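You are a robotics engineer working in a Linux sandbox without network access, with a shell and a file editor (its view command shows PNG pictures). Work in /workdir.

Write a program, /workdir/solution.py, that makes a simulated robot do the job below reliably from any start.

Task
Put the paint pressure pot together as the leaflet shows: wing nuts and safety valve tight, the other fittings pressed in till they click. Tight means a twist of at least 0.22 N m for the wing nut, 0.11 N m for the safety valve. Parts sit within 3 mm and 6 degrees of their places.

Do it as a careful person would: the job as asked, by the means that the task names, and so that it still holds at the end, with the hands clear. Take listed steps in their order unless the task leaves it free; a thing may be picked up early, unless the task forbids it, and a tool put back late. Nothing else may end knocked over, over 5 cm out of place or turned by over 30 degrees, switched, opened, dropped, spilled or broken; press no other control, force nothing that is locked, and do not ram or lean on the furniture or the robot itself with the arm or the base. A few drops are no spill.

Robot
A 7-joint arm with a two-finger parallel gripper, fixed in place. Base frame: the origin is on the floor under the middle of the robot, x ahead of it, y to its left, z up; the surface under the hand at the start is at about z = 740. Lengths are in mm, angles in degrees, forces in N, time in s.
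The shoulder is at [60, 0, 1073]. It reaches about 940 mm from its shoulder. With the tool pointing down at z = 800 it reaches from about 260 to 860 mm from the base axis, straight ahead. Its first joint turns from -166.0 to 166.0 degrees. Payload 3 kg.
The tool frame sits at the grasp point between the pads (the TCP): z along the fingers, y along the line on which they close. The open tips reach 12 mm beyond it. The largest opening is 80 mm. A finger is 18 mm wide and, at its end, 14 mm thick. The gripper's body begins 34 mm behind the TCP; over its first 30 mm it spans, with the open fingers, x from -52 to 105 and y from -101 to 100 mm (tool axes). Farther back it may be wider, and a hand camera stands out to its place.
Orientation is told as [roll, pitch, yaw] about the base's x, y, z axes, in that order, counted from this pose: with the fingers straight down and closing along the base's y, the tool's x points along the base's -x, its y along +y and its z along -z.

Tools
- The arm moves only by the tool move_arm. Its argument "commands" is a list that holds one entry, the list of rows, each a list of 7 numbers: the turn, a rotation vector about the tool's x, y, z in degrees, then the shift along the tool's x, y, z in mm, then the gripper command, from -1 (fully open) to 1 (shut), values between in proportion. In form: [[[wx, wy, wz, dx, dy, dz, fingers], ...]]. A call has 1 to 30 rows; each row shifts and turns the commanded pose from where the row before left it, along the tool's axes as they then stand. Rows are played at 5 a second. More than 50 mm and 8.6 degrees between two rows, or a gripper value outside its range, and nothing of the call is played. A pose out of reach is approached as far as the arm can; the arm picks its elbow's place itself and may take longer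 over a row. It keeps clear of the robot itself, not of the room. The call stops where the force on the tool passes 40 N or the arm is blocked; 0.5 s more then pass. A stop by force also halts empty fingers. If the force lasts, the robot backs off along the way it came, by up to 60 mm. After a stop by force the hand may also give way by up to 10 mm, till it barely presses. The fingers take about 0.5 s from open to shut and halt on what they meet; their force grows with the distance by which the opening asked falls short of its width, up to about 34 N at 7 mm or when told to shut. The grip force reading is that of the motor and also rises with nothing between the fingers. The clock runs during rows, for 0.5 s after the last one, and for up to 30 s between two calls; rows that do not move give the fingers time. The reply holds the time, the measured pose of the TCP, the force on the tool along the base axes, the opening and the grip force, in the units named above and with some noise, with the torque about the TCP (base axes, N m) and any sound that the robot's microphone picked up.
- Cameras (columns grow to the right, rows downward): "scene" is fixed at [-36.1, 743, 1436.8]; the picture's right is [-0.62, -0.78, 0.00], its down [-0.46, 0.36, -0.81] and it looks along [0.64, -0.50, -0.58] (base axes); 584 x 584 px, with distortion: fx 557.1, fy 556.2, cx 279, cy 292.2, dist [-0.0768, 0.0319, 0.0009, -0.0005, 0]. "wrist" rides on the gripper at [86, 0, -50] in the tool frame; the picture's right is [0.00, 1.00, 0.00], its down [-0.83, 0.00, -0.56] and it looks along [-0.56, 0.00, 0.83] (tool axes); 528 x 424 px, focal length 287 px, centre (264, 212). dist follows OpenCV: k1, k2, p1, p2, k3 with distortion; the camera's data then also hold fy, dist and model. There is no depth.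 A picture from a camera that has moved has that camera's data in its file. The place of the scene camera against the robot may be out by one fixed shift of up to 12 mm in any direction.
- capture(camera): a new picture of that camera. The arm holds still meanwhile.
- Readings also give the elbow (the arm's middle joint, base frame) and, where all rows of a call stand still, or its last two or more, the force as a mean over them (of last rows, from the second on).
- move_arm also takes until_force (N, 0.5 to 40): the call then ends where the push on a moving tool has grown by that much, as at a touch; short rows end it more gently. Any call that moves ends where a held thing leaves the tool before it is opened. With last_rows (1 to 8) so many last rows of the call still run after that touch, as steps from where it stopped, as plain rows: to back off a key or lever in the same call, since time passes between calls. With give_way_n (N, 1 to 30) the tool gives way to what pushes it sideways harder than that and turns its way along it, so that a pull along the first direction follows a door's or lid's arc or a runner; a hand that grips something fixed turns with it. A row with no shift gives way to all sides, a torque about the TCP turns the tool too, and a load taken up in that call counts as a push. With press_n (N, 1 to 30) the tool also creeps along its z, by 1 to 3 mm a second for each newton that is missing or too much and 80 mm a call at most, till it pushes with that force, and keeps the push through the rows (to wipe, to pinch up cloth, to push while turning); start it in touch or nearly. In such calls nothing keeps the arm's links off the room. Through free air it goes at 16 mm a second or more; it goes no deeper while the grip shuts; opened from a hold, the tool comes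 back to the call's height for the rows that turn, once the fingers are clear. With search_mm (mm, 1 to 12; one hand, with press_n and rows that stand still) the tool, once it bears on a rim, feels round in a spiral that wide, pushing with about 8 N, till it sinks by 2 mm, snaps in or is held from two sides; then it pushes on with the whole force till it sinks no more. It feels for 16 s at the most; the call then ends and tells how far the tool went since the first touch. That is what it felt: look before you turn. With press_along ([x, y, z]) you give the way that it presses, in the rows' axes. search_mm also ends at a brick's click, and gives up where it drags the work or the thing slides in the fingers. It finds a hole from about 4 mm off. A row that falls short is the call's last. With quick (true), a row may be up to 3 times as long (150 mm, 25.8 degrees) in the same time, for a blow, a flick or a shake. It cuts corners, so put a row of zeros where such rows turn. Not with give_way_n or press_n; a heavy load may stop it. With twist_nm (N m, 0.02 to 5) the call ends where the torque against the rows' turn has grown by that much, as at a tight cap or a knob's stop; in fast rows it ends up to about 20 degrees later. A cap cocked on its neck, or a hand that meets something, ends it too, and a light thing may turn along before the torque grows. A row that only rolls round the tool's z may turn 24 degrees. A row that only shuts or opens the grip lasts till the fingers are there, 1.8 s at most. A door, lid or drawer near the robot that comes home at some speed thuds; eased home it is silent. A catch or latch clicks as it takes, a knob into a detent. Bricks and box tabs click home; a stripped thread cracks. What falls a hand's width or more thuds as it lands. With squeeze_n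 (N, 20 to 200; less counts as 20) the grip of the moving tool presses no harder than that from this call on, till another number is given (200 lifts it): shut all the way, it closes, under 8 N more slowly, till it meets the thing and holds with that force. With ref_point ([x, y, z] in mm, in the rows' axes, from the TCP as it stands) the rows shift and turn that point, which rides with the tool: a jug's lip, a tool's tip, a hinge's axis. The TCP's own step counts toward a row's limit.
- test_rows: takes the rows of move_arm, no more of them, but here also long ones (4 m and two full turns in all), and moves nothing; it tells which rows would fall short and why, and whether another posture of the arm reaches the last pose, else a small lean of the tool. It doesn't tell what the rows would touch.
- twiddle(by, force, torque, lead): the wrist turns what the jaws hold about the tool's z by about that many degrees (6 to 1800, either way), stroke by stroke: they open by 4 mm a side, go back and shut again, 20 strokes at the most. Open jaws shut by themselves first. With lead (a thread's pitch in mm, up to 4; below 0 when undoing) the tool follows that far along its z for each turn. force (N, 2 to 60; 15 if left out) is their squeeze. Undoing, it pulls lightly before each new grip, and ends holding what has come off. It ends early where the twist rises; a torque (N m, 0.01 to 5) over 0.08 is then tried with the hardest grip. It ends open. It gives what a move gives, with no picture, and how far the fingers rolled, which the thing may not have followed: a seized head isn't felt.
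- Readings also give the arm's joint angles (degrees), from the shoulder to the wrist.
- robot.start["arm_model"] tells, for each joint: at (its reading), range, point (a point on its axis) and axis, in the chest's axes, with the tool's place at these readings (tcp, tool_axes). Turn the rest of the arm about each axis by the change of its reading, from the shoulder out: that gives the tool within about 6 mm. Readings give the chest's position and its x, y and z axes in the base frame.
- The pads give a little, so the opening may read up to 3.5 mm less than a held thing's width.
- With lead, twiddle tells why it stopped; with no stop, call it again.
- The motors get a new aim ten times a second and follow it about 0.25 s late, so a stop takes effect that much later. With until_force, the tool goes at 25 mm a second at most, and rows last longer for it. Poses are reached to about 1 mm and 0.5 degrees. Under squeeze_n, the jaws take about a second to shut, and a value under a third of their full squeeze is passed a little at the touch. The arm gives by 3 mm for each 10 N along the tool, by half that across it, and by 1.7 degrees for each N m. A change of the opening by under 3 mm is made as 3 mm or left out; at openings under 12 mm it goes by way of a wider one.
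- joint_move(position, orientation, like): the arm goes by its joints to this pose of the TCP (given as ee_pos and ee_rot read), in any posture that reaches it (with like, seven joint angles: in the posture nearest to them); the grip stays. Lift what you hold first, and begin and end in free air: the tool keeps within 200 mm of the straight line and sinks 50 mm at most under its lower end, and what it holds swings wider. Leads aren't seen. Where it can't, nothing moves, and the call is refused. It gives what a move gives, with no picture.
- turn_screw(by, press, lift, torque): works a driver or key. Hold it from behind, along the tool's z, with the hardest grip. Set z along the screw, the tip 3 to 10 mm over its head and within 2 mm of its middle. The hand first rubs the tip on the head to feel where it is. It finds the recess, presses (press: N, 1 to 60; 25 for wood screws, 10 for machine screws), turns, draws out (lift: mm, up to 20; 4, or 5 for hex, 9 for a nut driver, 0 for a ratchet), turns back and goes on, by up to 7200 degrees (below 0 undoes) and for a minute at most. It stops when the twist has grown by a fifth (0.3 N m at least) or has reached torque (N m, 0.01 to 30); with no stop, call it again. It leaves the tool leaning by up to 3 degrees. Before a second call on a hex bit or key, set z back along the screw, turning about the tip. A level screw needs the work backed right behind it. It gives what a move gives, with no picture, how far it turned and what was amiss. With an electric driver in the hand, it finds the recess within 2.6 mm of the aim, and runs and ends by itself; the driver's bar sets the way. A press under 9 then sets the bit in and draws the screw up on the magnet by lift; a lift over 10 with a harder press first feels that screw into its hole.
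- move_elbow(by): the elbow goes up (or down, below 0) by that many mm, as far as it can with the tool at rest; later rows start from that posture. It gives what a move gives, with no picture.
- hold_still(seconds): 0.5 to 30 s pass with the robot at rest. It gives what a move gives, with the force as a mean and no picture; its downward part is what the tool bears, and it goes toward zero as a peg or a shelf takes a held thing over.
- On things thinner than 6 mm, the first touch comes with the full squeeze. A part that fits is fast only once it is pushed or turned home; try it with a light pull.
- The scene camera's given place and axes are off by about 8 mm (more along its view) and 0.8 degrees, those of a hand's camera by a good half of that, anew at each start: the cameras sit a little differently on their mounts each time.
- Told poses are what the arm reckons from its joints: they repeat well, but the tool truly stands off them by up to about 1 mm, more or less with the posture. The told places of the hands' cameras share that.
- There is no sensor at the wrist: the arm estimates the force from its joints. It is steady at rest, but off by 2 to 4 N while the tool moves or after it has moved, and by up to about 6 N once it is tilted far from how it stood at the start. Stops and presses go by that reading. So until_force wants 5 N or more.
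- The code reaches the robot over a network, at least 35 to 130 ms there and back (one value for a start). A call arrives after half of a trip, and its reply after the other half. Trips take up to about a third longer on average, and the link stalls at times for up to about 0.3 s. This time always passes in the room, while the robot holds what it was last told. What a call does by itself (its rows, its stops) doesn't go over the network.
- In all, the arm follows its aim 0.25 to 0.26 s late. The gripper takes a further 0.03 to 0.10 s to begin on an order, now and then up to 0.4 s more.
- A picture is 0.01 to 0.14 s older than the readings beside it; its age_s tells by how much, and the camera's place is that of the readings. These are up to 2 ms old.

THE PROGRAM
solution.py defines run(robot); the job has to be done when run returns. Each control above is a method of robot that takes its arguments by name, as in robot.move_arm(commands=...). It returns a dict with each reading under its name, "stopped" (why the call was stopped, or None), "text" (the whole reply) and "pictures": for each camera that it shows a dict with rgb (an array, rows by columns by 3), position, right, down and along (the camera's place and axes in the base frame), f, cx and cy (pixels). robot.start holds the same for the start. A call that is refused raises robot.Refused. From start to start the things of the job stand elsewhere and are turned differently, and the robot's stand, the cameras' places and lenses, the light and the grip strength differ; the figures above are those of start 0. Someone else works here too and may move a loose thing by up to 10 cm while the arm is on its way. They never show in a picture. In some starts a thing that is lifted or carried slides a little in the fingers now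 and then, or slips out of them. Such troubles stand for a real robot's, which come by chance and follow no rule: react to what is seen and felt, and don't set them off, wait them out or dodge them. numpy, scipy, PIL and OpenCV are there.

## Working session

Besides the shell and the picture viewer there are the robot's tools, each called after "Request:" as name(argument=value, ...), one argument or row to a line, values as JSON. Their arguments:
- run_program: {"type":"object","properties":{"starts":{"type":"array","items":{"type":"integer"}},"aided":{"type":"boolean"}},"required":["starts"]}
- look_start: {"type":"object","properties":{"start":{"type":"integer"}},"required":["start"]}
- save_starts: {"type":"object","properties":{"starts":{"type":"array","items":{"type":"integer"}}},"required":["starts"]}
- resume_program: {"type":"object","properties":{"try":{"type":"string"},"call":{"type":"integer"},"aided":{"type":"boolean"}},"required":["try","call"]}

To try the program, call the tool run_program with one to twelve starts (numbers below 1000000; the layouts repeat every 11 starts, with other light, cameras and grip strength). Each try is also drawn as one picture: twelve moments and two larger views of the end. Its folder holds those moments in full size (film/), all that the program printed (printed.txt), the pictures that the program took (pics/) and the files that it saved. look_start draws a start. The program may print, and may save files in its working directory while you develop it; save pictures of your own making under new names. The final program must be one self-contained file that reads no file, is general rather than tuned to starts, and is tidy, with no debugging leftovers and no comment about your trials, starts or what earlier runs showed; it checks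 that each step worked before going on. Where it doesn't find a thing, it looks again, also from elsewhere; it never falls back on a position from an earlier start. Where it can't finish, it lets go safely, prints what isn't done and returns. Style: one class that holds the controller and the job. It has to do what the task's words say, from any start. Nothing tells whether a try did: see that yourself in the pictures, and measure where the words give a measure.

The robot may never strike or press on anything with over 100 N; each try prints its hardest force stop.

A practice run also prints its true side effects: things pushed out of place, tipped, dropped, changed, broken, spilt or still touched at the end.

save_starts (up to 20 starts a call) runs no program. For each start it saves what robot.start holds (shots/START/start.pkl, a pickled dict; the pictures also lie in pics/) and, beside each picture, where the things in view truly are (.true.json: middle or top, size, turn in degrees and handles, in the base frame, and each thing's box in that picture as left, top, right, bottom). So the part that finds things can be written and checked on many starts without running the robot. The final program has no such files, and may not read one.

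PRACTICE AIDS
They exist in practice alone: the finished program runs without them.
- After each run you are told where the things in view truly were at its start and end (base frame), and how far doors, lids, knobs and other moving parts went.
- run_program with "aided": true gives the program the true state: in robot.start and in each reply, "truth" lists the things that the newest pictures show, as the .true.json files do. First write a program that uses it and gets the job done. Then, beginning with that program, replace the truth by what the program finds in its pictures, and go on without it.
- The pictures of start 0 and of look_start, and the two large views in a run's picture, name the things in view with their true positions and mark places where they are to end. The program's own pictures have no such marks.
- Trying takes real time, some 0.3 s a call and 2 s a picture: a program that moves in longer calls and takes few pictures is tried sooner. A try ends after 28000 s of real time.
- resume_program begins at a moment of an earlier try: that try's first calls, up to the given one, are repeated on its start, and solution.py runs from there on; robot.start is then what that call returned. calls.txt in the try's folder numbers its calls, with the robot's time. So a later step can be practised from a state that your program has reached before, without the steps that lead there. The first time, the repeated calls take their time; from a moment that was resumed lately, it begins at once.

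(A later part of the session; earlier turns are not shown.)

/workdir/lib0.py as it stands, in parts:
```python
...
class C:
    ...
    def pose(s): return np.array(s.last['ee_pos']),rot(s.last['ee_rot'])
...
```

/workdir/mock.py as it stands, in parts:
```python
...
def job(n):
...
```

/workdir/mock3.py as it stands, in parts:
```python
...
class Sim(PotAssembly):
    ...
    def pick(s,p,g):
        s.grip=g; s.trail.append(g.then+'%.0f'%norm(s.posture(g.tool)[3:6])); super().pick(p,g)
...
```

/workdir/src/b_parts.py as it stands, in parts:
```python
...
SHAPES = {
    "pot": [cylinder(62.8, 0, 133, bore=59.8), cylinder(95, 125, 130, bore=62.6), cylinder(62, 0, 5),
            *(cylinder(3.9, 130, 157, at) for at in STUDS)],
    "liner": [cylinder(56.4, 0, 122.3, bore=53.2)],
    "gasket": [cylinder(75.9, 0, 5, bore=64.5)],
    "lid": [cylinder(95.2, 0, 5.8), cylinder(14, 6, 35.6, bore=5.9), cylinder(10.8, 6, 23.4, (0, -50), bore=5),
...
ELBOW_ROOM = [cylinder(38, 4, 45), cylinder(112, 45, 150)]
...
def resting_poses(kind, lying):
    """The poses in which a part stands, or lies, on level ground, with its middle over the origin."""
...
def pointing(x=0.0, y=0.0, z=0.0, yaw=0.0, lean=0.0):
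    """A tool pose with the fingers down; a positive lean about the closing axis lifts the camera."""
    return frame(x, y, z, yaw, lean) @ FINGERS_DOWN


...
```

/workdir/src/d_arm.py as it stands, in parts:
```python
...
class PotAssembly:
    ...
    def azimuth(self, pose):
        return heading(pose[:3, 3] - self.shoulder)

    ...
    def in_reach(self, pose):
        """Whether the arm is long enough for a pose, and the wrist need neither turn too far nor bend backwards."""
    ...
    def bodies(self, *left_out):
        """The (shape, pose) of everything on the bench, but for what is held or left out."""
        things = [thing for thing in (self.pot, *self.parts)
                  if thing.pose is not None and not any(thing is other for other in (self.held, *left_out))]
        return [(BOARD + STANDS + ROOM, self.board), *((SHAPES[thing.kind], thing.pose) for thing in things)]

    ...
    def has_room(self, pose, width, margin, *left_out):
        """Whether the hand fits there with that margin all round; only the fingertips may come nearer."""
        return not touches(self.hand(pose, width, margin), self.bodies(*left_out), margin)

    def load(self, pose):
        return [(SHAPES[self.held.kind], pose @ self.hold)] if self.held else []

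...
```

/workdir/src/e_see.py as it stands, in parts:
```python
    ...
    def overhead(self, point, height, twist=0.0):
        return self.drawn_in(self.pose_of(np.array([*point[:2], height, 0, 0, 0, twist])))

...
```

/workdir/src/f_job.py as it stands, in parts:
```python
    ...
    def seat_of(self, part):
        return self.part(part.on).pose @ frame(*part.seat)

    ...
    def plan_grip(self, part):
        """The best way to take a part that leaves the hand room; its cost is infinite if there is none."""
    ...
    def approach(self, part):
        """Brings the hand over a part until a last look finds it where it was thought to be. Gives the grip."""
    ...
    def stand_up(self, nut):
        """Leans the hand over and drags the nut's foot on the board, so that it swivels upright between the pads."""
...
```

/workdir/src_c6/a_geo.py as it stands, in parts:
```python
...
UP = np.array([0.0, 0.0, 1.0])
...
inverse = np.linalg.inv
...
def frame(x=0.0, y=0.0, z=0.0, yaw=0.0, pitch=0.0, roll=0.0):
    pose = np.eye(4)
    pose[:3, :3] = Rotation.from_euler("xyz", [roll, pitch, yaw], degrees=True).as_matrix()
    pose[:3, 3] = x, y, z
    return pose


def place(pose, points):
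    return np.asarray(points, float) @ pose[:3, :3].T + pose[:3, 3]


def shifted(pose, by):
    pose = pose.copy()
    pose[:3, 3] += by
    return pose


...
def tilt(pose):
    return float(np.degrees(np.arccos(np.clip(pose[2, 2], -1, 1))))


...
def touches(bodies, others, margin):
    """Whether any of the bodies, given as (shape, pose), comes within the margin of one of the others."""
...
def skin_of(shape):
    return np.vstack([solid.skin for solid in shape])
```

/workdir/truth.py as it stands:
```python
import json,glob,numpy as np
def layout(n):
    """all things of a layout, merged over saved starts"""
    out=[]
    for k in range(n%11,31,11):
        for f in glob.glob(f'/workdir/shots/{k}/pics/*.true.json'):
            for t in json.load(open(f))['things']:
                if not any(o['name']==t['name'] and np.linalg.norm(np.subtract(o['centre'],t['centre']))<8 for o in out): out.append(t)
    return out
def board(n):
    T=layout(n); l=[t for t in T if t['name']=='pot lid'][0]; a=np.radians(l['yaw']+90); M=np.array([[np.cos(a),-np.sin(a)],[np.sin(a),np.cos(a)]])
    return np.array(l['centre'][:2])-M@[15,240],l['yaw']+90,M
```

```bash
cd /workdir && cat mock.py mock3.py; diff src_c6/f_job.py src/f_job.py | head -150
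```

```text
"""planning only: can every part be taken and seated in every layout?"""
import glob,pickle,sys,time
exec(compile(''.join(open(f).read() for f in sorted(glob.glob('/workdir/src/[a-f]_*.py'))),'solution.py','exec'))
np.set_printoptions(precision=0,suppress=True,linewidth=170)
import truth as TR
NAMES = dict(pot='pressure pot', liner='pot liner', gasket='lid gasket', lid='pot lid', nut='wing nut', valve='safety valve',
             tube='pickup tube', gauge='pressure gauge', regulator='air regulator', knob='regulator knob')
def truepose(kind,t):
    P=skin_of(SHAPES[kind]); m=(P.min(0)+P.max(0))/2
    R=frame(yaw=t['yaw']+(0 if kind=='nut' else 90),roll=t['tilt'] if kind=='nut' else 0)
    return shifted(R,np.array(t['centre'])-R[:3,:3]@m)
class R: Refused=KeyError
def job(n):
    r=R(); r.start=pickle.load(open(f'shots/{n}/start.pkl','rb')); s=PotAssembly(r)
    c,yaw,_=TR.board(n); s.board=s.pot.pose=frame(*c,752,yaw); T=TR.layout(n); nuts=[t for t in T if t['name']=='wing nut']
    for p in s.parts:
        if p.kind in HOLDERS and p.kind!='gauge': p.pose=s.board@frame(*HOLDERS[p.kind])
        else:
            L=[nuts.pop()] if p.kind=='nut' and nuts else [t for t in T if t['name']==NAMES[p.kind] and p.kind!='nut']
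            p.pose=truepose(p.kind,L[0]) if L else None
    return s
if __name__=='__main__':
  for n in map(int,sys.argv[1:]):
    s=job(n); out=[]
    for p in s.parts:
        if p.pose is None: out.append(p.kind+' ?'); continue
        t0=time.time()
        try:
            g=s.plan_grip(p); tool=g.tool; txt='%s l%.0f'%(p.kind,norm(s.posture(tool)[3:6]))
            if tilt(p.pose)>45:
                txt+=" "+g.then+" %.0f w%.0f"%(g.cost,g.width)
                p.pose=s.board@frame(0,340,0,30); tool=s.plan_grip(p).tool
            st=s.plan_seat(p,inverse(tool)@p.pose); txt+=' tw%.0f'%s.posture(st)[6]
        except (RuntimeError,TypeError) as e: txt='FAIL '+p.kind
        if time.time()-t0>2: txt+=' %.0fs'%(time.time()-t0)
        out.append(txt); p.pose=s.seat_of(p); p.placed=True
    print(n,'; '.join(out),flush=True)
"""kinematic run of fetch+bring for fallen parts, with collision checks: mock3.py seed count kind layouts..."""
from mock import *
import collections
class Sim(PotAssembly):
    def look(s): return Record(tool=s.tool)
    def locate(s,p): return True
    def look_at_hold(s,v): pass
    def look_at_pot(s,v): pass
    def unwind(s): pass
    def look_for(s,p): raise RuntimeError('lost')
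    def choose(s,p): pass
    def set_fingers(s,w):
        s.width=w; p=s.target
        if w==p.shut and not s.held:
            loc=place(inverse(s.tool)@p.pose,skin_of(SHAPES[p.kind])); y=loc[(abs(loc[:,0])<10)&(loc[:,2]<12.3),1]
            s.opening=p.width if s.grip.then=='fit' else np.ptp(y) if len(y) else 0
        else: s.opening=w
    def pick(s,p,g):
        s.grip=g; s.trail.append(g.then+'%.0f'%norm(s.posture(g.tool)[3:6])); super().pick(p,g)
    def let_go(s,share):
        p=s.held; super().let_go(share)
        if tilt(p.pose)>45:
            L=resting_poses(p.kind,True); P=max(L,key=lambda P:P[:3,2]@p.pose[:3,2]); c=place(p.pose,middle_of(p.kind)); p.pose=shifted(P,(*c[:2],752))
    def play(s,poses,until_force=None,**k):
        if not s.held: s.opening=s.width
        for T in poses:
            n=1+int(apart(s.tool,T)/10); A=s.tool; r=turn_of(T@inverse(A))
            if not s.in_reach(T) and norm(s.wrist(T)[:3,3]-s.shoulder)>719: s.hits.add('reach@'+sys._getframe(2).f_code.co_name)
            for f in np.linspace(0,1,n+1)[1:]:
                Q=shifted(turned(A,f*r),f*(T-A)[:3,3]); B=s.bodies(s.target)
                what='hand' if touches(s.hand(Q,s.opening),B,-.2) else 'load' if touches(s.load(shifted(Q,UP*1.0)),B,-.5) else None
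                if what=='load' and sys._getframe(1).f_code.co_name=='stand_up': what=None
                if what:
                    if until_force and not s.held or until_force and T[2,3]<A[2,3]: return False
                    fr=sys._getframe(1); names=[]
                    while fr and len(names)<3: names.append(fr.f_code.co_name); fr=fr.f_back
                    s.hits.add(what+'@'+'<'.join(names))
                s.tool=Q
        return True
rng=np.random.default_rng(int(sys.argv[1])); kind=sys.argv[3]; tally=collections.Counter()
for n in map(int,sys.argv[4:]):
  for k in range(int(sys.argv[2])):
    s=job(n); s.__class__=Sim; s.hits=set(); s.trail=[]
    for p in s.parts:
        if p.kind==kind: break
        p.pose=s.seat_of(p); p.placed=True
    s.target=p; a=place(inverse(s.board),(p.pose if p.pose is not None else s.board@frame(-170,300))[:3,3]); 
    while True:
        P=resting_poses(kind,kind in LYING and (kind!='knob' or rng.random()<.5)); c=a*rng.uniform(.3,1)+rng.normal(0,50,3); c=place(s.board,c*(1,1,0)); c[2]=ground_under(s.board,[c])[0]
        T=shifted(P[rng.integers(len(P))],c); p.pose=None
        if np.isfinite(c[2]) and c[2]<760 and not touches([(SHAPES[kind],shifted(T,UP*1.5))],s.bodies(),1): break
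    p.pose=T; s.tool=s.overhead(s.board[:3,3],1100); t0=time.time(); res='ok'
    try: s.fetch(p); s.bring(p)
    except RuntimeError as e: res=str(e)
    tally[res if not s.hits else 'hit']+=1
    if res!='ok' or s.hits or 'nudge' in s.trail: print(n,place(inverse(s.board),c)[:2],'t%.0f h%.0f'%(tilt(T),heading((inverse(s.board)@T)[:3,2])),s.trail,res,s.hits or '','%.0fs'%(time.time()-t0),flush=True)
print(kind,dict(tally))
19c19,22
<         """Ways to take a standing part, as (cost, tool pose, opening, what is done with it next)."""
---
>         """Ways to take a standing part, as (cost, tool pose, opening, what is done with it next).
> 
>         A ring that has caught on the pot's lip is taken a little higher, on its raised side.
>         """
21,24c24,29
<         for yaw, lean, side in product(range(0, 360, 180 if part.kind == "nut" else 15), range(-24, 25, 4), (1, -1)):
<             if side > 0 or part.wall:
<                 tool = pose @ frame(yaw=yaw) @ pointing(0, side * part.wall, part.grip, 0, lean)
<                 yield 2 * abs(lean), tool, part.width + part.spare, "fit"
---
>         sides, rises = ((1, -1), (0, 2.2)) if part.wall else ((0,), (0,))
>         for yaw, lean, side, rise in product(range(0, 360, 180 if part.kind == "nut" else 15), range(-24, 25, 4),
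>                                              sides, rises):
>             tool = pose @ frame(yaw=yaw) @ pointing(0, side * part.wall, part.grip + rise, 0, lean)
>             higher = place(inverse(part.pose), tool[:3, 3])[2] - part.grip
>             yield 2 * abs(lean) + 6 * rise * higher, tool, part.width + part.spare, "fit"
33c38
<         for along in (17, 14, 9, 4) if nut else (part.grip, part.grip + 4, *np.arange(part.grip - 8, 8, -20)):
---
>         for along in (17, 14, 9, 4) if nut else (part.grip, part.grip + 4, *np.arange(6, part.grip - 5, 15)):
37c42
<             for turn, lean in product(range(-180, 180, 10), (0, 15, -15, 30, -30, 40, 45, 50)[:5 if nut else 8]):
---
>             for turn, lean in product(range(-180, 180, 10), (0, 12, -12, 24, -22, 40, 45, 50)):
42c47
<                 width = 2 * np.abs(local[np.abs(local[:, 0]) < 16, 1]).max(initial=0)
---
>                 width = 2 * np.abs(local[np.abs(local[:, 0]) < 14, 1]).max(initial=0)
58a64,65
>             cost += 30 * sum(apart(tool, failed) < 15 and abs(tool[:3, 1] @ failed[:3, 1]) > 0.9
>                              for failed in self.failed_grips)
62,63c69,71
<             ways = ((grip.tool, grip.width), (grip.tool, part.width), (grip.tool @ frame(z=-25), grip.width))
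<             if (self.in_reach(grip.tool) and all(self.has_room(*way, grip.margin, part) for way in ways)
---
>             way = [grip.tool, grip.tool @ frame(z=-25), grip.tool @ frame(z=-60), lifted(part, grip.tool)]
>             if (all(self.in_reach(pose) and self.has_room(pose, grip.width, grip.margin, part) for pose in way)
>                     and self.has_room(grip.tool, part.width, grip.margin, part) and self.way_out(way[2])
83c91
<                 self.travel(self.overhead(part.pose[:3, 3], part.pose[2, 3] + part.grip + 110))
---
>                 self.travel(self.overhead(part.pose[:3, 3], max(part.pose[2, 3] + part.grip + 110, 940)))
86c94
<                 self.travel(self.drawn_in(shifted(planned.tool, UP * (100 if is_large(part.kind) else 60))))
---
>                 self.travel(self.drawn_in(planned.tool @ frame(z=-100 if is_large(part.kind) else -60)))
98a107
>         self.failed_grips.append(grip.tool)
113c122
<         if not self.creep(shifted(self.tool, UP * 20), pace=5, force=18):
---
>         if not self.creep(lifted(part, self.tool), pace=5, force=18):
115a125
>         self.failed_grips.pop()
137c147
<                             and not touches(self.load(shifted(poses[0], UP * 6)), self.bodies(), 5)):
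---
>                             and not touches(self.load(shifted(poses[0], UP * 9)), self.bodies(), 4)):
158c168
<         tool = self.free_spot([shifted(tool, 3 * UP), again]) @ tool
---
>         tool = self.free_spot([shifted(tool, 3 * UP), tool @ frame(z=-45), again, again @ frame(z=-60)]) @ tool
162c172
<         self.move(shifted(self.tool, UP * 40))
---
>         self.move(self.tool @ frame(z=-40))
165c175
<         """Empties the hand: a part goes back to where it stood if it can, else onto a free place."""
---
>         """Empties the hand: a part goes back into its holder if it can, else onto a free place."""
167,168c177,178
<         if part.kind != "nut" and standing(part):
<             home = Record(**{**vars(part), "on": part.kind, "seat": (0, 0, 0)})
---
>         if part.kind in HOLDERS:
>             home = Record(**{**vars(part), "on": "pot", "seat": HOLDERS[part.kind]})
182c192,193
<         spot = self.free_spot([raised_to(pose, max(pose[2, 3], 16.5)) for pose in (arc[0], arc[-1])])
---
>         over = pointing(*arc[0][:3, 3] + UP * 60)
>         spot = self.free_spot([*(raised_to(pose, max(pose[2, 3], 16.5)) for pose in (arc[0], arc[-1])), over])
184c195
<         self.travel(shifted(spot @ pointing(), arc[0][:3, 3] - spot[:3, 3] + UP * 60))
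---
>         self.travel(spot @ over)
254c265
<             if self.above_seat(part) < part.stop + 3.5:
---
>             if self.above_seat(part) < part.stop + (7 if part.kind in PUSH_FITS else 3.5):
395c406,407
<         self.move(self.drawn_in(raised_to(self.tool, max(self.tool[2, 3], 1060))))
---
>         if self.board is not None:
>             self.travel(self.drawn_in(raised_to(self.tool, max(self.tool[2, 3], 1060))))
```

```bash
cd /workdir && cat src/c_vision.py
```

```text
# ---------------------------------------------------------------- pictures


def make_view(picture, screens=()):
    """A picture with its edges. screens are (shape, pose) pairs that always stand in its way."""
    rgb, focal = picture["rgb"], picture["f"]
    if picture.get("dist") is not None:
        lens = np.array([[focal, 0, picture["cx"]], [0, picture.get("fy", focal), picture["cy"]], [0, 0, 1]])
        ideal = lens.copy()
        ideal[1, 1] = focal
        rgb = cv2.undistort(rgb, lens, np.array(picture["dist"], float), None, ideal)
    told = np.eye(4)
    left, _, right = np.linalg.svd(np.array([picture[axis] for axis in ("right", "down", "along")]).T)
    told[:3, :3], told[:3, 3] = left @ right, picture["position"]
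    tone = cv2.GaussianBlur(np.sqrt(rgb.astype(np.float32) + 4), (0, 0), 0.8)
    dx, dy = cv2.Sobel(tone, cv2.CV_32F, 1, 0) / 8, cv2.Sobel(tone, cv2.CV_32F, 0, 1) / 8
    grain = float(np.median(np.sqrt((dx ** 2 + dy ** 2).sum(2))))
    return Record(rgb=rgb, focal=focal, centre=np.array([picture["cx"], picture["cy"]]) - 0.5,
                  size=np.array(rgb.shape[1::-1]), told=told, pose=told, dx=dx, dy=dy,
                  faint=max(0.12, 2.5 * grain), screens=list(screens), maps={})


def project(view, points):
    local = (points - view.pose[:3, 3]) @ view.pose[:3, :3]
    depth = np.maximum(local[..., 2:], 1.0)
    return view.focal * local[..., :2] / depth + view.centre, depth[..., 0]


def in_picture(view, pixels, border=3):
    return ((pixels > border) & (pixels < view.size - 1 - border)).all(-1)


def in_sight(view, points, others=()):
    seen = in_picture(view, project(view, points)[0])
    for shape, pose in [*view.screens, *others]:
        back = inverse(pose)
        seen[seen] = ~hidden(shape, place(back, points[seen]), place(back, view.pose[:3, 3]))
    return seen


def contour(view, shape, pose, others=(), gap=4.0):
    """The edge points of a shape that show in a view, about gap pixels apart.

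    Gives the points, their normals in the picture, and the share that nothing else hides.
    """
    eye = place(inverse(pose), view.pose[:3, 3])
    spacing = gap * norm(eye - shape[0].middle) / view.focal
    edges = [(points, tangents, points + solid.smooth * (points - eye))
             for solid in shape for points, tangents in solid_edges(solid, eye, spacing)]
    points, tangents, probes = (np.vstack(column) for column in zip(*edges))
    front = ~hidden(shape, probes, eye)
    points, tangents = place(pose, points[front]), tangents[front] @ pose[:3, :3].T
    seen = in_sight(view, points, others)
    points, tangents = points[seen], tangents[seen]
    run = (project(view, points + 0.1 * tangents)[0] - project(view, points)[0]) * 10 * spacing / gap
    length = norm(run, axis=1)
    long = length > 0.25
    return points[long], (run[:, ::-1] * (1, -1))[long] / length[long, None], seen.mean() if len(seen) else 0.0


def nearest_edges(view, pixels, normals, span):
    """How far along its normal each pixel's best edge lies, within span, and how clear it is (0 to 1)."""
    steps = np.arange(-span - 0.5, span + 0.6, 0.5)
    spots = (pixels[:, None] + steps[:, None] * normals[:, None]).astype(np.float32)
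    dx, dy = (cv2.remap(d, spots[..., 0], spots[..., 1], cv2.INTER_CUBIC) for d in (view.dx, view.dy))
    nx, ny = normals.T[:, :, None, None]
    across, along = norm(dx * nx + dy * ny, axis=2), norm(dx * ny - dy * nx, axis=2)
    before, middle, after = across[:, :-2], across[:, 1:-1], across[:, 2:]
    strength = np.maximum(across - 1.5 * along, 0)[:, 1:-1] * ((middle >= before) & (middle > after))
    clear = strength ** 2 / (strength ** 2 + view.faint ** 2)
    merit = strength / (strength + 3 * view.faint) * np.exp(-0.5 * (steps[1:-1] / span) ** 2)
    best = np.arange(len(pixels)), merit.argmax(1)
    between = 0.25 * (before - after)[best] / np.minimum((before + after - 2 * middle)[best], -1e-6)
    return steps[1:-1][best[1]] + between.clip(-0.25, 0.25), clear[best]


def edge_equations(view, shape, pose, others, span):
    """Weighted equations that pull a shape's edges onto the picture's: points, slopes and misses."""
    points, normals, _ = contour(view, shape, pose, others, gap=3.0)
    if len(points) < 5:
        return np.zeros((0, 3)), np.zeros((0, 3)), np.zeros(0), np.zeros(0)
    pixels, depth = project(view, points)
    miss, clear = nearest_edges(view, pixels, normals, span)
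    slope = np.column_stack([view.focal * normals, -(normals * (pixels - view.centre)).sum(1)]) / depth[:, None]
    return points, slope @ view.pose[:3, :3].T, miss, clear


def motion_rows(points, slope, about):
    """How the edges move in the picture as a body shifts (mm) and turns (degrees) about a point."""
    return np.hstack([slope, np.radians(np.cross(points - about, slope))])


def robust_step(rows, miss, clear, span, doubt, drift):
    """The change of the unknowns that best meets the edges, held back by doubt about their drift."""
    step = np.zeros(rows.shape[1])
    stiffness = 1 / np.asarray(doubt, float) ** 2
    for scale in (span, span / 2, span / 4):
        weight = clear / (1 + ((miss - rows @ step) / max(scale, 0.35)) ** 2) / max(1.0, span / 2) ** 2
        step = np.linalg.solve(rows.T @ (rows * weight[:, None]) + np.diag(stiffness),
                               rows.T @ (weight * miss) - stiffness * drift)
    return step


def fit(views, shape, pose, doubt, others=(), spans=(5, 3, 2, 1.5, 1.5), axes=None):
    """The pose near the given one at which the shape best meets the views' edges.

    doubt tells how far the pose may be out: along each of the axes, then about each of them. These are given as a
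    pose; by default they are the base's axes, drawn through the shape's middle.
    """
    axes = frame(*place(pose, shape[0].middle)) if axes is None else axes
    drift, pivot, axes = np.zeros(6), axes[:3, 3], np.kron(np.eye(2), axes[:3, :3])
    for span in spans:
        points, slope, miss, clear = (np.concatenate(column) for column in
                                      zip(*(edge_equations(view, shape, pose, others, span) for view in views)))
        step = robust_step(motion_rows(points, slope, pivot) @ axes, miss, clear, span, doubt, drift)
        pose, drift = shifted(turned(pose, (axes @ step)[3:], pivot), (axes @ step)[:3]), drift + step
    return pose


def fit_mount(views, shape, poses):
    """How the camera sits off its told place, from the poses at which one upright thing showed in several views.

    Gives that offset and the thing's pose; the views are corrected.
    """
    pose = levelled(raised_to(mean_pose(poses), BOARD_HEIGHT))
    mount = mean_pose([inverse(view.told) @ pose @ inverse(seen) @ view.pose for view, seen in zip(views, poses)])
    for span in (4, 3, 2, 1.5, 1.5):
        equations = []
        for view in views:
            view.pose = view.told @ mount
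            points, slope, miss, clear = edge_equations(view, shape, pose, (), span)
            camera = -motion_rows(points, slope, view.pose[:3, 3]) @ np.kron(np.eye(2), view.pose[:3, :3])
            equations.append((np.hstack([camera, motion_rows(points, slope, pose[:3, 3])[:, (0, 1, 5)]]), miss, clear))
        step = robust_step(*(np.concatenate(column) for column in zip(*equations)), span, [10] * 9, np.zeros(9))
        mount = mount @ shifted(turned(np.eye(4), step[3:6]), step[:3])
        pose = shifted(turned(pose, UP * step[8]), (*step[6:8], 0))
    for view in views:
        view.pose = view.told @ mount
    return mount, pose


def support(view, shape, pose, others=()):
    """The share of a shape's visible edges that the picture bears out, and the share that is visible."""
    points, normals, visible = contour(view, shape, pose, others, gap=2.0)
    if len(points) < 12:
        return 0.0, 0.0
    miss, clear = nearest_edges(view, project(view, points)[0], normals, 1.5)
    return float((clear * np.exp(-0.5 * (miss / 0.9) ** 2)).mean()), visible


def edge_maps(view, slack):
    """For eight edge directions, how well each pixel lies on such an edge, within slack pixels."""
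    if slack not in view.maps:
        xx, xy, yy = (view.dx ** 2).sum(2), (view.dx * view.dy).sum(2), (view.dy ** 2).sum(2)
        power, direction = np.hypot(xx - yy, 2 * xy), np.arctan2(2 * xy, xx - yy)
        clear = power / (power + (2 * view.faint) ** 2)
        disc = cv2.getStructuringElement(cv2.MORPH_ELLIPSE, (2 * slack - 1,) * 2)
        maps = np.array([cv2.GaussianBlur(cv2.dilate(
            clear * np.maximum(np.cos(direction - k * np.pi / 4), 0).astype(np.float32) ** 2, disc), (0, 0), slack / 2)
            for k in range(8)])
        view.maps[slack] = maps - 0.6 * maps.mean(0)
    return view.maps[slack]


def slide(view, shape, pose, shifts, others=(), slack=2, gap=5.0):
    """Tries a pose at each of the shifts; gives the best match and that pose."""
    points, normals, visible = contour(view, shape, pose, others, gap)
    if len(points) < 10 or visible < 0.25:
        return -1.0, pose
    keep = slice(None, None, 1 + len(points) // 150)
    direction = np.round(np.arctan2(normals[keep, 1], normals[keep, 0]) * 8 / np.pi).astype(int) % 8
    pixels = np.round(project(view, points[keep] + shifts[:, None])[0]).astype(int).clip(0, view.size - 1)
    match = edge_maps(view, slack)[direction, pixels[..., 1], pixels[..., 0]].mean(1)
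    return float(match.max()), shifted(pose, shifts[match.argmax()])


def grid(reach, step):
    line = np.arange(-int(reach / step), int(reach / step) + 1) * step
    return at_height(np.stack(np.meshgrid(line, line), -1).reshape(-1, 2), 0)


def credit(views, shape, pose, others):
    """How well the views that show a shape bear it out, from 0 to 1; the nearer ones count more."""
    scores, visible = np.array([support(view, shape, pose, others) for view in views]).T
    weights = visible ** 2 / np.array([apart(view.pose, pose) for view in views]) ** 2
    return float(scores @ weights / weights.sum()) if visible.max() > 0.3 else 0.0


def without(view, others):
    """A copy of a view with the edges of known things wiped out."""
    keep = np.ones(view.dx.shape[:2], np.uint8)
    for shape, pose in others:
        for pixel in project(view, contour(view, shape, pose, others, gap=2.0)[0])[0]:
            cv2.circle(keep, pixel.round().astype(int).tolist(), 2, 0, -1)
    return Record(**{**vars(view), "dx": view.dx * keep[..., None], "dy": view.dy * keep[..., None], "maps": {}})


def busy_ranges(view, points, size, others):
    """How far from the camera each point is; infinite where it is hidden or nothing shows round it."""
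    pixels, depth = project(view, points)
    shown = in_sight(view, points, others) & in_picture(view, pixels, 12)
    if shown.any():
        window = int(2 * size * view.focal / np.median(depth[shown])) + 1
        busy = cv2.blur(edge_maps(view, 3).max(0), (window, window)) * window
        shown[shown] = busy[tuple(pixels[shown].astype(int).T[::-1])] > 3
    return np.where(shown, norm(points - view.pose[:3, 3], axis=1), np.inf)


def blueness(view):
    """How much blue each pixel shows for its green, as a share of what wood does."""
    if "blue" not in view.maps:
        _, green, blue = cv2.GaussianBlur(view.rgb.astype(np.float32) + 6, (0, 0), 1.2).transpose(2, 0, 1)
        view.maps["blue"] = blue / green / np.percentile(blue / green, 10)
    return view.maps["blue"]


def colour_credit(view, kind, pose):
    """By how much the colour of a part's body speaks for it or against it."""
    body = SHAPES[kind][0]
    pixels = project(view, place(pose, body.middle + 0.92 * (body.skin - body.middle)))[0]
    pixels = tuple(pixels.round().astype(int).clip(0, view.size - 1).T[::-1])
    if kind in BRASS:
        return 1.25 if np.median(blueness(view)[pixels]) < 0.8 else 0.5
    green = view.rgb[..., 1]
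    return 1.0 if np.median(green[pixels]) < MOST_GREEN.get(kind, 9) * np.percentile(green, 80) else 0.5


def best_of(found, count=None):
    return sorted(found, key=lambda pair: -pair[0])[:count]


def resting_matches(views, kind, poses, board, centre, reach, others):
    """Rough matches, as (match, pose), of a part that rests in one of the poses within reach of a point."""
    shape, middle = SHAPES[kind], place(poses[0], middle_of(kind))
    size = norm(skin_of(shape) - middle_of(kind), axis=1).max()
    step = (6 if size > 50 else 3.3) * np.clip(min(norm(view.pose[:3, 3] - centre) for view in views) / 300, 0.6, 1)
    spots = grid(reach, step) + centre
    spots[:, 2] = ground_under(board, spots)
    spots = spots[np.isfinite(spots[:, 2]) & (place(inverse(board), spots)[:, 0] < 200)]
    ranges = np.array([busy_ranges(view, spots + middle, size, others) for view in views])
    shown = np.isfinite(ranges.min(0))
    tiles = np.column_stack([ranges.argmin(0), spots[:, :2] // (16 * step)]).astype(int)[shown]
    matches = []
    for tile in np.unique(tiles, axis=0):
        group = spots[shown][(tiles == tile).all(1)]
        spot = group[norm(group - group.mean(0), axis=1).argmin()]
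        matches += best_of((slide(views[tile[0]], shape, shifted(pose, spot), group - spot, slack=3)
                            for pose in poses), 2)
    return matches


def brass_spots(views):
    """The points in space at which two views show a patch of brass, which has far less blue than wood."""
    rays, spots = [], []
    for view in views:
        _, _, patches, middles = cv2.connectedComponentsWithStats((blueness(view) < 0.65).astype(np.uint8))
        ways = at_height((middles[1:][patches[1:, cv2.CC_STAT_AREA] > 40] - view.centre) / view.focal, 1)
        rays += [(view.pose[:3, 3], way) for way in ways @ view.pose[:3, :3].T]
    for (eye, way), (other_eye, other_way) in combinations(rays, 2):
        depths = np.linalg.lstsq(np.column_stack([way, -other_way]), other_eye - eye, rcond=None)[0]
        ends = np.array([eye + depths[0] * way, other_eye + depths[1] * other_way])
        if depths.min() > 60 and norm(ends[0] - ends[1]) < 8 and all(norm(ends.mean(0) - spot) > 6 for spot in spots):
            spots.append(ends.mean(0))
    return [spot for spot in spots if -15 < spot[2] - BOARD_HEIGHT < 250]


def brass_matches(views, kind, others):
    """Rough matches of a part with a brass head, however it leans."""
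    turns = [frame(yaw=yaw, roll=over) @ frame(z=-BRASS[kind]) for over in range(0, 121, 6)
             for yaw in np.linspace(0, 360, 1 + int(60 * np.sin(np.radians(over))), endpoint=False)]
    matches = []
    for spot in brass_spots(views):
        seeing = [(view, grid(4, 2) @ view.pose[:3, :3].T) for view in views if in_sight(view, spot[None], others)[0]]
        if seeing and not touches([([cylinder(0.1, 0, 0.1)], frame(*spot))], others, 2):
            poses = [shifted(turn, spot) for turn in turns if spot[2] + turn[2, 3] > BOARD_HEIGHT - 20]
            matches += best_of(((np.mean([slide(view, SHAPES[kind], pose, shifts, slack=3)[0]
                                          for view, shifts in seeing]), pose) for pose in poses), 3)
    return matches


def refine(views, kind, pose, others):
    """Fits a part from a rough match. Gives (credit, pose)."""
    shape = SHAPES[kind]
    near = [view for view in views if contour(view, shape, pose, others)[2] > 0.3] or views
    pose = fit(near, shape, pose, (5, 5, 2, 4, 4, 10), others, spans=(6, 4, 3))
    pose = fit(near, shape, pose, (5, 5, 5, 10, 10, 10), others, spans=(4, 3, 2, 1.5, 1.5))
    visible = max(contour(view, shape, pose, others)[2] for view in near)
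    colour = max(colour_credit(view, kind, pose) for view in near)
    return credit(near, shape, pose, others) * min(1, visible / 0.8) * colour, pose


def find_bench(view, shoulder):
    """The board's pose from a wide view of the room, or None if the board doesn't show."""
    tries = []
    for spot in grid(900, 210) + (*shoulder[:2], BOARD_HEIGHT):
        if 350 < norm((spot - shoulder)[:2]) < 1000 and in_picture(view, project(view, spot)[0]):
            for yaw in heading(spot - shoulder) + np.arange(-72, 73, 4):
                tries.append(slide(view, BENCH, frame(*spot, yaw), grid(100, 10), slack=4, gap=12))
    fits = [fit([view], BENCH, pose, (15, 15, 15, 1, 1, 3), spans=(10, 8, 5, 3, 2, 2))
            for _, pose in best_of(tries, 8)]
    scores = [support(view, BENCH, pose)[0] for pose in fits]
    if not fits or max(scores) < 0.4:
        return None
    pose = fits[int(np.argmax(scores))]
    return frame(*pose[:2, 3], BOARD_HEIGHT, heading(pose[:3, 0]))
```

```bash
cd /workdir && nproc && time python3 mock.py 0 1 2 3 2>&1 | tail -20
```

```text
2
0 liner l0 tw62; gasket l0 tw18; lid l0 tw32; nut l0 stand 37 w54 tw41; nut l0 stand 27 w54 tw43; nut l0 stand 26 w54 tw42; nut l0 stand 27 w54 tw44; valve l0 tw36; tube l0 tw49; gauge l0 tw47; regulator l0 tw47; knob l0 tw47
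1 liner l0 tw62; gasket l0 tw55; lid l0 tw-8; nut l0 lay 75 w46 tw45; nut l0 lay 79 w50 tw47; nut l0 stand 29 w54 tw46; nut l0 stand 26 w54 tw38; valve l0 tw41; tube l0 tw48; gauge l0 tw41; regulator l0 tw47; knob l0 tw47
2 liner l4 tw71; gasket l0 tw31; lid l0 tw41; nut l0 lay 86 w43 tw41; nut l0 stand 28 w54 tw41; nut l0 stand 40 w54 tw41; nut l0 stand 27 w54 tw42; valve l0 tw46; tube l0 tw43; gauge l0 tw45; regulator l0 tw46; knob l0 tw41
3 liner l0 tw62; gasket l0 tw51; lid l0 tw17; nut l0 stand 25 w54 tw41; nut l0 stand 29 w54 tw43; nut l0 stand 28 w54 tw42; nut l0 lay 74 w46 tw44; valve l0 tw36; tube l0 tw44; gauge l0 tw47; regulator l0 tw47; knob l0 tw42
real	0m11.994s
user	0m11.915s
sys	0m0.125s
```

```bash
cd /workdir && sed 's#/workdir/src/#/workdir/src_c6/#' mock.py > /tmp/mock_c6.py && (PYTHONPATH=/workdir python3 /tmp/mock_c6.py 0 1 2 3 4 5 6 7 8 9 10 2>&1 | cut -c1-220 > /tmp/o_c6.txt &) ; python3 mock.py 4 5 6 7 8 9 10 2>&1 | cut -c1-220 | tail -20; sleep 12; echo; cat /tmp/o_c6.txt
```

```text
9 liner l0 tw61; gasket l0 tw51; lid l0 tw61; nut l0 stand 27 w54 tw49; nut l0 stand 44 w54 tw43; nut l0 lay 74 w54 tw41; nut l0 stand 27 w54 tw33; valve l0 tw30; tube l0 tw42; gauge l0 tw41; regulator l0 tw46; knob l0 t
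Traceback (most recent call last):
ValueError: not enough values to unpack (expected 2, got 0)

During handling of the above exception, another exception occurred:

Traceback (most recent call last):
  File "/workdir/mock.py", line 33, in <module>
    st=s.plan_seat(p,inverse(tool)@p.pose); txt+=' tw%.0f'%s.posture(st)[6]
                     ~~~~~~~^^^^^^
numpy.linalg.LinAlgError: 0-dimensional array given. Array must be at least two-dimensional

Traceback (most recent call last):
  File "/tmp/mock_c6.py", line 3, in <module>
    exec(compile(''.join(open(f).read() for f in sorted(glob.glob('/workdir/src_c6/[a-f]_*.py'))),'solution.py','exec'))
    ~~~~^^^^^^^^^^^^^^^^^^^^^^^^^^^^^^^^^^^^^^^^^^^^^^^^^^^^^^^^^^^^^^^^^^^^^^^^^^^^^^^^^^^^^^^^^^^^^^^^^^^^^^^^^^^^^^^^
  File "solution.py", line 11, in <module>
    import cv2
ModuleNotFoundError: No module named 'cv2'
```

```bash
cd /workdir && cp /tmp/mock_c6.py mock_c6.py && sed -i 's/except (RuntimeError,TypeError) as e/except (RuntimeError,TypeError,np.linalg.LinAlgError) as e/' mock.py mock_c6.py && (python3 mock_c6.py 0 1 2 3 4 5 6 7 8 9 10 2>&1 | cut -c1-180 > /tmp/o_c6.txt &) ; python3 mock.py 4 5 6 7 8 9 10 2>&1 | cut -c1-180 | tail -20; sleep 8; echo; cat /tmp/o_c6.txt
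```

```text
4 liner l16 tw68; gasket l0 tw52; lid l8 tw3; nut l12 lay 83 w48 tw42; nut l0 stand 26 w54 tw83; nut l0 lay 75 w46 tw42; nut l0 stand 24 w54 tw95; valve l0 tw37; tube l0 tw45; gaug
5 liner l16 tw68; gasket l0 tw52; lid l0 tw18; nut l0 stand 24 w54 tw42; nut l0 stand 25 w54 tw44; nut l0 stand 25 w54 tw43; nut l12 lay 78 w46 tw45; valve l0 tw37; tube l0 tw45; g
6 liner l0 tw67; gasket l0 tw55; lid l0 tw7; nut l0 lay 75 w46 tw45; nut l0 tw47; nut l0 stand 24 w54 tw46; nut l0 lay 74 w54 tw38; valve l0 tw41; tube l0 tw48; gauge l0 tw41; regu
7 liner l0 tw66; gasket l0 tw55; lid l0 tw66; nut l12 lay 101 w58 tw44; nut l0 stand 27 w54 tw47; nut l0 stand 27 w54 tw46; nut l0 stand 26 w54 tw37; valve l0 tw35; tube l0 tw47; g
8 liner l0 tw56; gasket l0 tw51; lid l0 tw1; nut l12 lay 155 w61 tw49 4s; nut l0 stand 25 w54 tw43; nut l0 stand 29 w54 tw41; nut l0 stand 24 w54 tw32; valve l0 tw35; tube l0 tw42;
9 liner l0 tw61; gasket l0 tw51; lid l0 tw61; nut l0 stand 27 w54 tw49; nut l0 stand 44 w54 tw43; nut l0 lay 74 w54 tw41; nut l0 stand 27 w54 tw33; valve l0 tw30; tube l0 tw42; gau
10 liner l8 tw73; gasket l0 tw23; lid l16 tw53; FAIL nut; FAIL nut; FAIL nut; FAIL nut; valve l0 tw37; tube l0 tw49; gauge l0 tw42; regulator l0 tw43; knob l0 tw48

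0 liner l0 tw62; gasket l0 tw18; lid l0 tw32; nut l0 stand 37 w54 tw41; nut l0 stand 27 w54 tw43; nut l0 stand 26 w54 tw42; nut l0 stand 27 w54 tw44; valve l0 tw36; tube l0 tw49; g
1 liner l0 tw62; gasket l0 tw55; lid l0 tw-8; nut l0 lay 75 w46 tw45; nut l0 lay 79 w50 tw47; nut l0 stand 29 w54 tw46; nut l0 stand 26 w54 tw38; valve l0 tw41; tube l0 tw48; gauge
2 liner l4 tw71; gasket l0 tw31; lid l0 tw41; nut l0 lay 86 w43 tw41; nut l0 stand 28 w54 tw41; nut l0 stand 40 w54 tw41; nut l0 stand 27 w54 tw42; valve l0 tw46; tube l0 tw43; gau
3 liner l0 tw62; gasket l0 tw51; lid l0 tw17; nut l0 stand 25 w54 tw41; nut l0 stand 29 w54 tw43; nut l0 stand 28 w54 tw42; nut l0 lay 74 w46 tw44; valve l0 tw36; tube l0 tw44; gau
4 liner l16 tw68; gasket l0 tw52; lid l8 tw3; nut l0 lay 85 w48 tw42; nut l0 stand 26 w54 tw83; nut l0 lay 75 w46 tw42; nut l0 stand 24 w54 tw95; valve l0 tw37; tube l0 tw45; gauge
5 liner l16 tw68; gasket l0 tw52; lid l0 tw18; nut l0 stand 24 w54 tw42; nut l0 stand 25 w54 tw44; nut l0 stand 25 w54 tw43; nut l15 lay 79 w46 tw45; valve l0 tw37; tube l0 tw45; g
6 liner l0 tw67; gasket l0 tw55; lid l0 tw7; nut l0 lay 75 w46 tw45; nut l0 tw47; nut l0 stand 24 w54 tw46; nut l0 lay 74 w54 tw38; valve l0 tw41; tube l0 tw48; gauge l0 tw41; regu
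7 liner l0 tw66; gasket l0 tw55; lid l0 tw66; nut l15 lay 102 w58 tw44; nut l0 stand 27 w54 tw47; nut l0 stand 27 w54 tw46; nut l0 stand 26 w54 tw37; valve l0 tw35; tube l0 tw47; g
8 liner l0 tw56; gasket l0 tw51; lid l0 tw1; nut l15 lay 156 w61 tw49 3s; nut l0 stand 25 w54 tw43; nut l0 stand 29 w54 tw41; nut l0 stand 24 w54 tw32; valve l0 tw35; tube l0 tw42;
9 liner l0 tw61; gasket l0 tw51; lid l0 tw61; nut l0 stand 27 w54 tw49; nut l0 stand 44 w54 tw43; nut l0 lay 74 w54 tw41; nut l0 stand 27 w54 tw33; valve l0 tw30; tube l0 tw42; gau
10 liner l8 tw73; gasket l0 tw23; lid l16 tw53; FAIL nut; FAIL nut; FAIL nut; FAIL nut; valve l0 tw37; tube l0 tw49; gauge l0 tw42; regulator l0 tw43; knob l0 tw48
```

```bash
cd /workdir && sed -i 's/p.pose=s.board@frame(0,340,0,30)/p.pose=s.board@frame(-110,340,0,30)/' mock.py && (python3 mock.py 10 | cut -c1-260) ; timeout 500 python3 mock3.py 1 3 nut 0 1 2 3 2>&1 | cut -c1-200
```

```text
10 liner l8 tw73; gasket l0 tw23; lid l16 tw53; FAIL nut; FAIL nut; nut l0 stand 24 w54 tw47; nut l0 lay 76 w46 tw19; valve l0 tw37; tube l0 tw49; gauge l0 tw42; regulator l0 tw43; knob l0 tw48
0 [-108.  328.] t124 h-15 ['lay0'] there is no free place on the board  3s
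0 [-86. 245.] t124 h180 ['lay0'] there is no free place on the board  3s
0 [-113.  210.] t124 h75 ['lay0'] there is no free place on the board  3s
1 [-31. 101.] t124 h120 [] the hand can't get at the nut  15s
1 [-188.   63.] t90 h180 ['stand0'] there is no free place on the board  3s
1 [-117.   11.] t90 h-150 [] the hand can't get at the nut  13s
2 [-149.  273.] t90 h-75 ['stand0'] there is no free place on the board  3s
2 [-237.  422.] t90 h150 ['stand0'] there is no free place on the board  3s
2 [-136.  208.] t90 h15 ['stand0'] there is no free place on the board  3s
3 [-100.   71.] t90 h75 ['lay22', 'stand0'] the hand can't get at the nut  4s
3 [-175.   80.] t90 h-150 ['stand0'] there is no free place on the board  3s
3 [-191.  175.] t90 h-165 ['stand0'] there is no free place on the board  3s
nut {'there is no free place on the board': 9, "the hand can't get at the nut": 3}
```

```bash
cd /workdir && cat > /tmp/dbg.py <<'E'
import sys
sys.argv=['x','1','0','nut']
exec(open('/workdir/mock3.py').read())
s=job(2); s.__class__=Sim; s.hits=set(); s.trail=[]
for p in s.parts:
    if p.kind=='nut': break
    p.pose=s.seat_of(p); p.placed=True
s.target=p
P=resting_poses('nut',True)[0]
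p.pose=shifted(P,place(s.board,(-149,273,0)))
s.tool=s.overhead(s.board[:3,3],1100)
g=s.approach(p); s.pick(p,g); print(g.then,s.opening); np.set_printoptions(precision=2); print(s.hold)
def free_spot(tools):
    spots = [s.board @ frame(x, y) for x in range(-180, 121, 15) for y in range(-420, 421, 15)]
    c=collections.Counter()
    for spot in spots:
        if not touches([(ELBOW_ROOM, spot)], s.bodies(), 2):
            for twist in (105, 75, 135, 45, 0, -60):
                ts = frame(*spot[:3, 3], s.azimuth(spot) + twist); poses=[ts@t for t in tools]
                c[(s.in_reach(ts @ pointing(z=80)),tuple(s.in_reach(q) for q in poses),tuple(s.has_room(q,60,3) for q in poses), not touches(s.load(shifted(poses[0], UP * 9)), s.bodies(), 4))]+=1
    for k,v in c.most_common(8): print(v,[np.array(x).astype(int).tolist() for x in k])
    print([t[:3,3] for t in tools], (tools[0]@s.hold)[:3,3], place(tools[0]@s.hold,skin_of(SHAPES['nut']))[:,2].min())
    raise SystemExit
s.free_spot=free_spot
s.stand_up(p)
E
python3 /tmp/dbg.py
```

```text
nut {}
stand 41.75584872771763
[[ -0.17  -0.     0.98 -16.74]
 [ -0.98   0.    -0.17   2.95]
 [  0.    -1.    -0.     4.4 ]
 [  0.     0.     0.     1.  ]]
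304 [0, [0, 0, 0], [1, 1, 1], 1]
241 [1, [0, 0, 1], [1, 1, 1], 1]
134 [0, [0, 0, 0], [0, 0, 1], 1]
118 [1, [0, 0, 1], [0, 0, 1], 1]
65 [1, [1, 1, 1], [0, 0, 1], 1]
47 [0, [0, 0, 0], [1, 0, 1], 1]
36 [1, [0, 0, 1], [1, 0, 1], 1]
29 [0, [1, 1, 0], [0, 0, 1], 1]
[array([-9.28,  0.  , 20.48]), array([ 3.81,  0.  , 17.45]), array([-9.28,  0.  , 80.48])] [-1.89  2.95  4.82] -0.6578454129938631
```

```bash
cd /workdir && python3 - <<'E'
from mock import *
s=job(10)
for p in s.parts:
    if p.kind=='nut':
        print(None if p.pose is None else (place(inverse(s.board),p.pose[:3,3]), p.pose[:3,3], tilt(p.pose)))
        g=s.plan_grip(p); print(g.cost, getattr(g,'then',None))
E
```

```text
(array([-156.,  101.,    8.]), array([650., 196., 760.]), 89.99999999999999)
75.72835496385927 lay
(array([-181.,  405.,    8.]), array([625., 500., 760.]), 90.0)
32.9240055016895 stand
(array([-101.,  374.,    8.]), array([705., 469., 760.]), 90.0)
23.53781045862459 stand
(array([-143.,  292.,    8.]), array([663., 387., 760.]), 90.0)
76.1285287060377 lay
```

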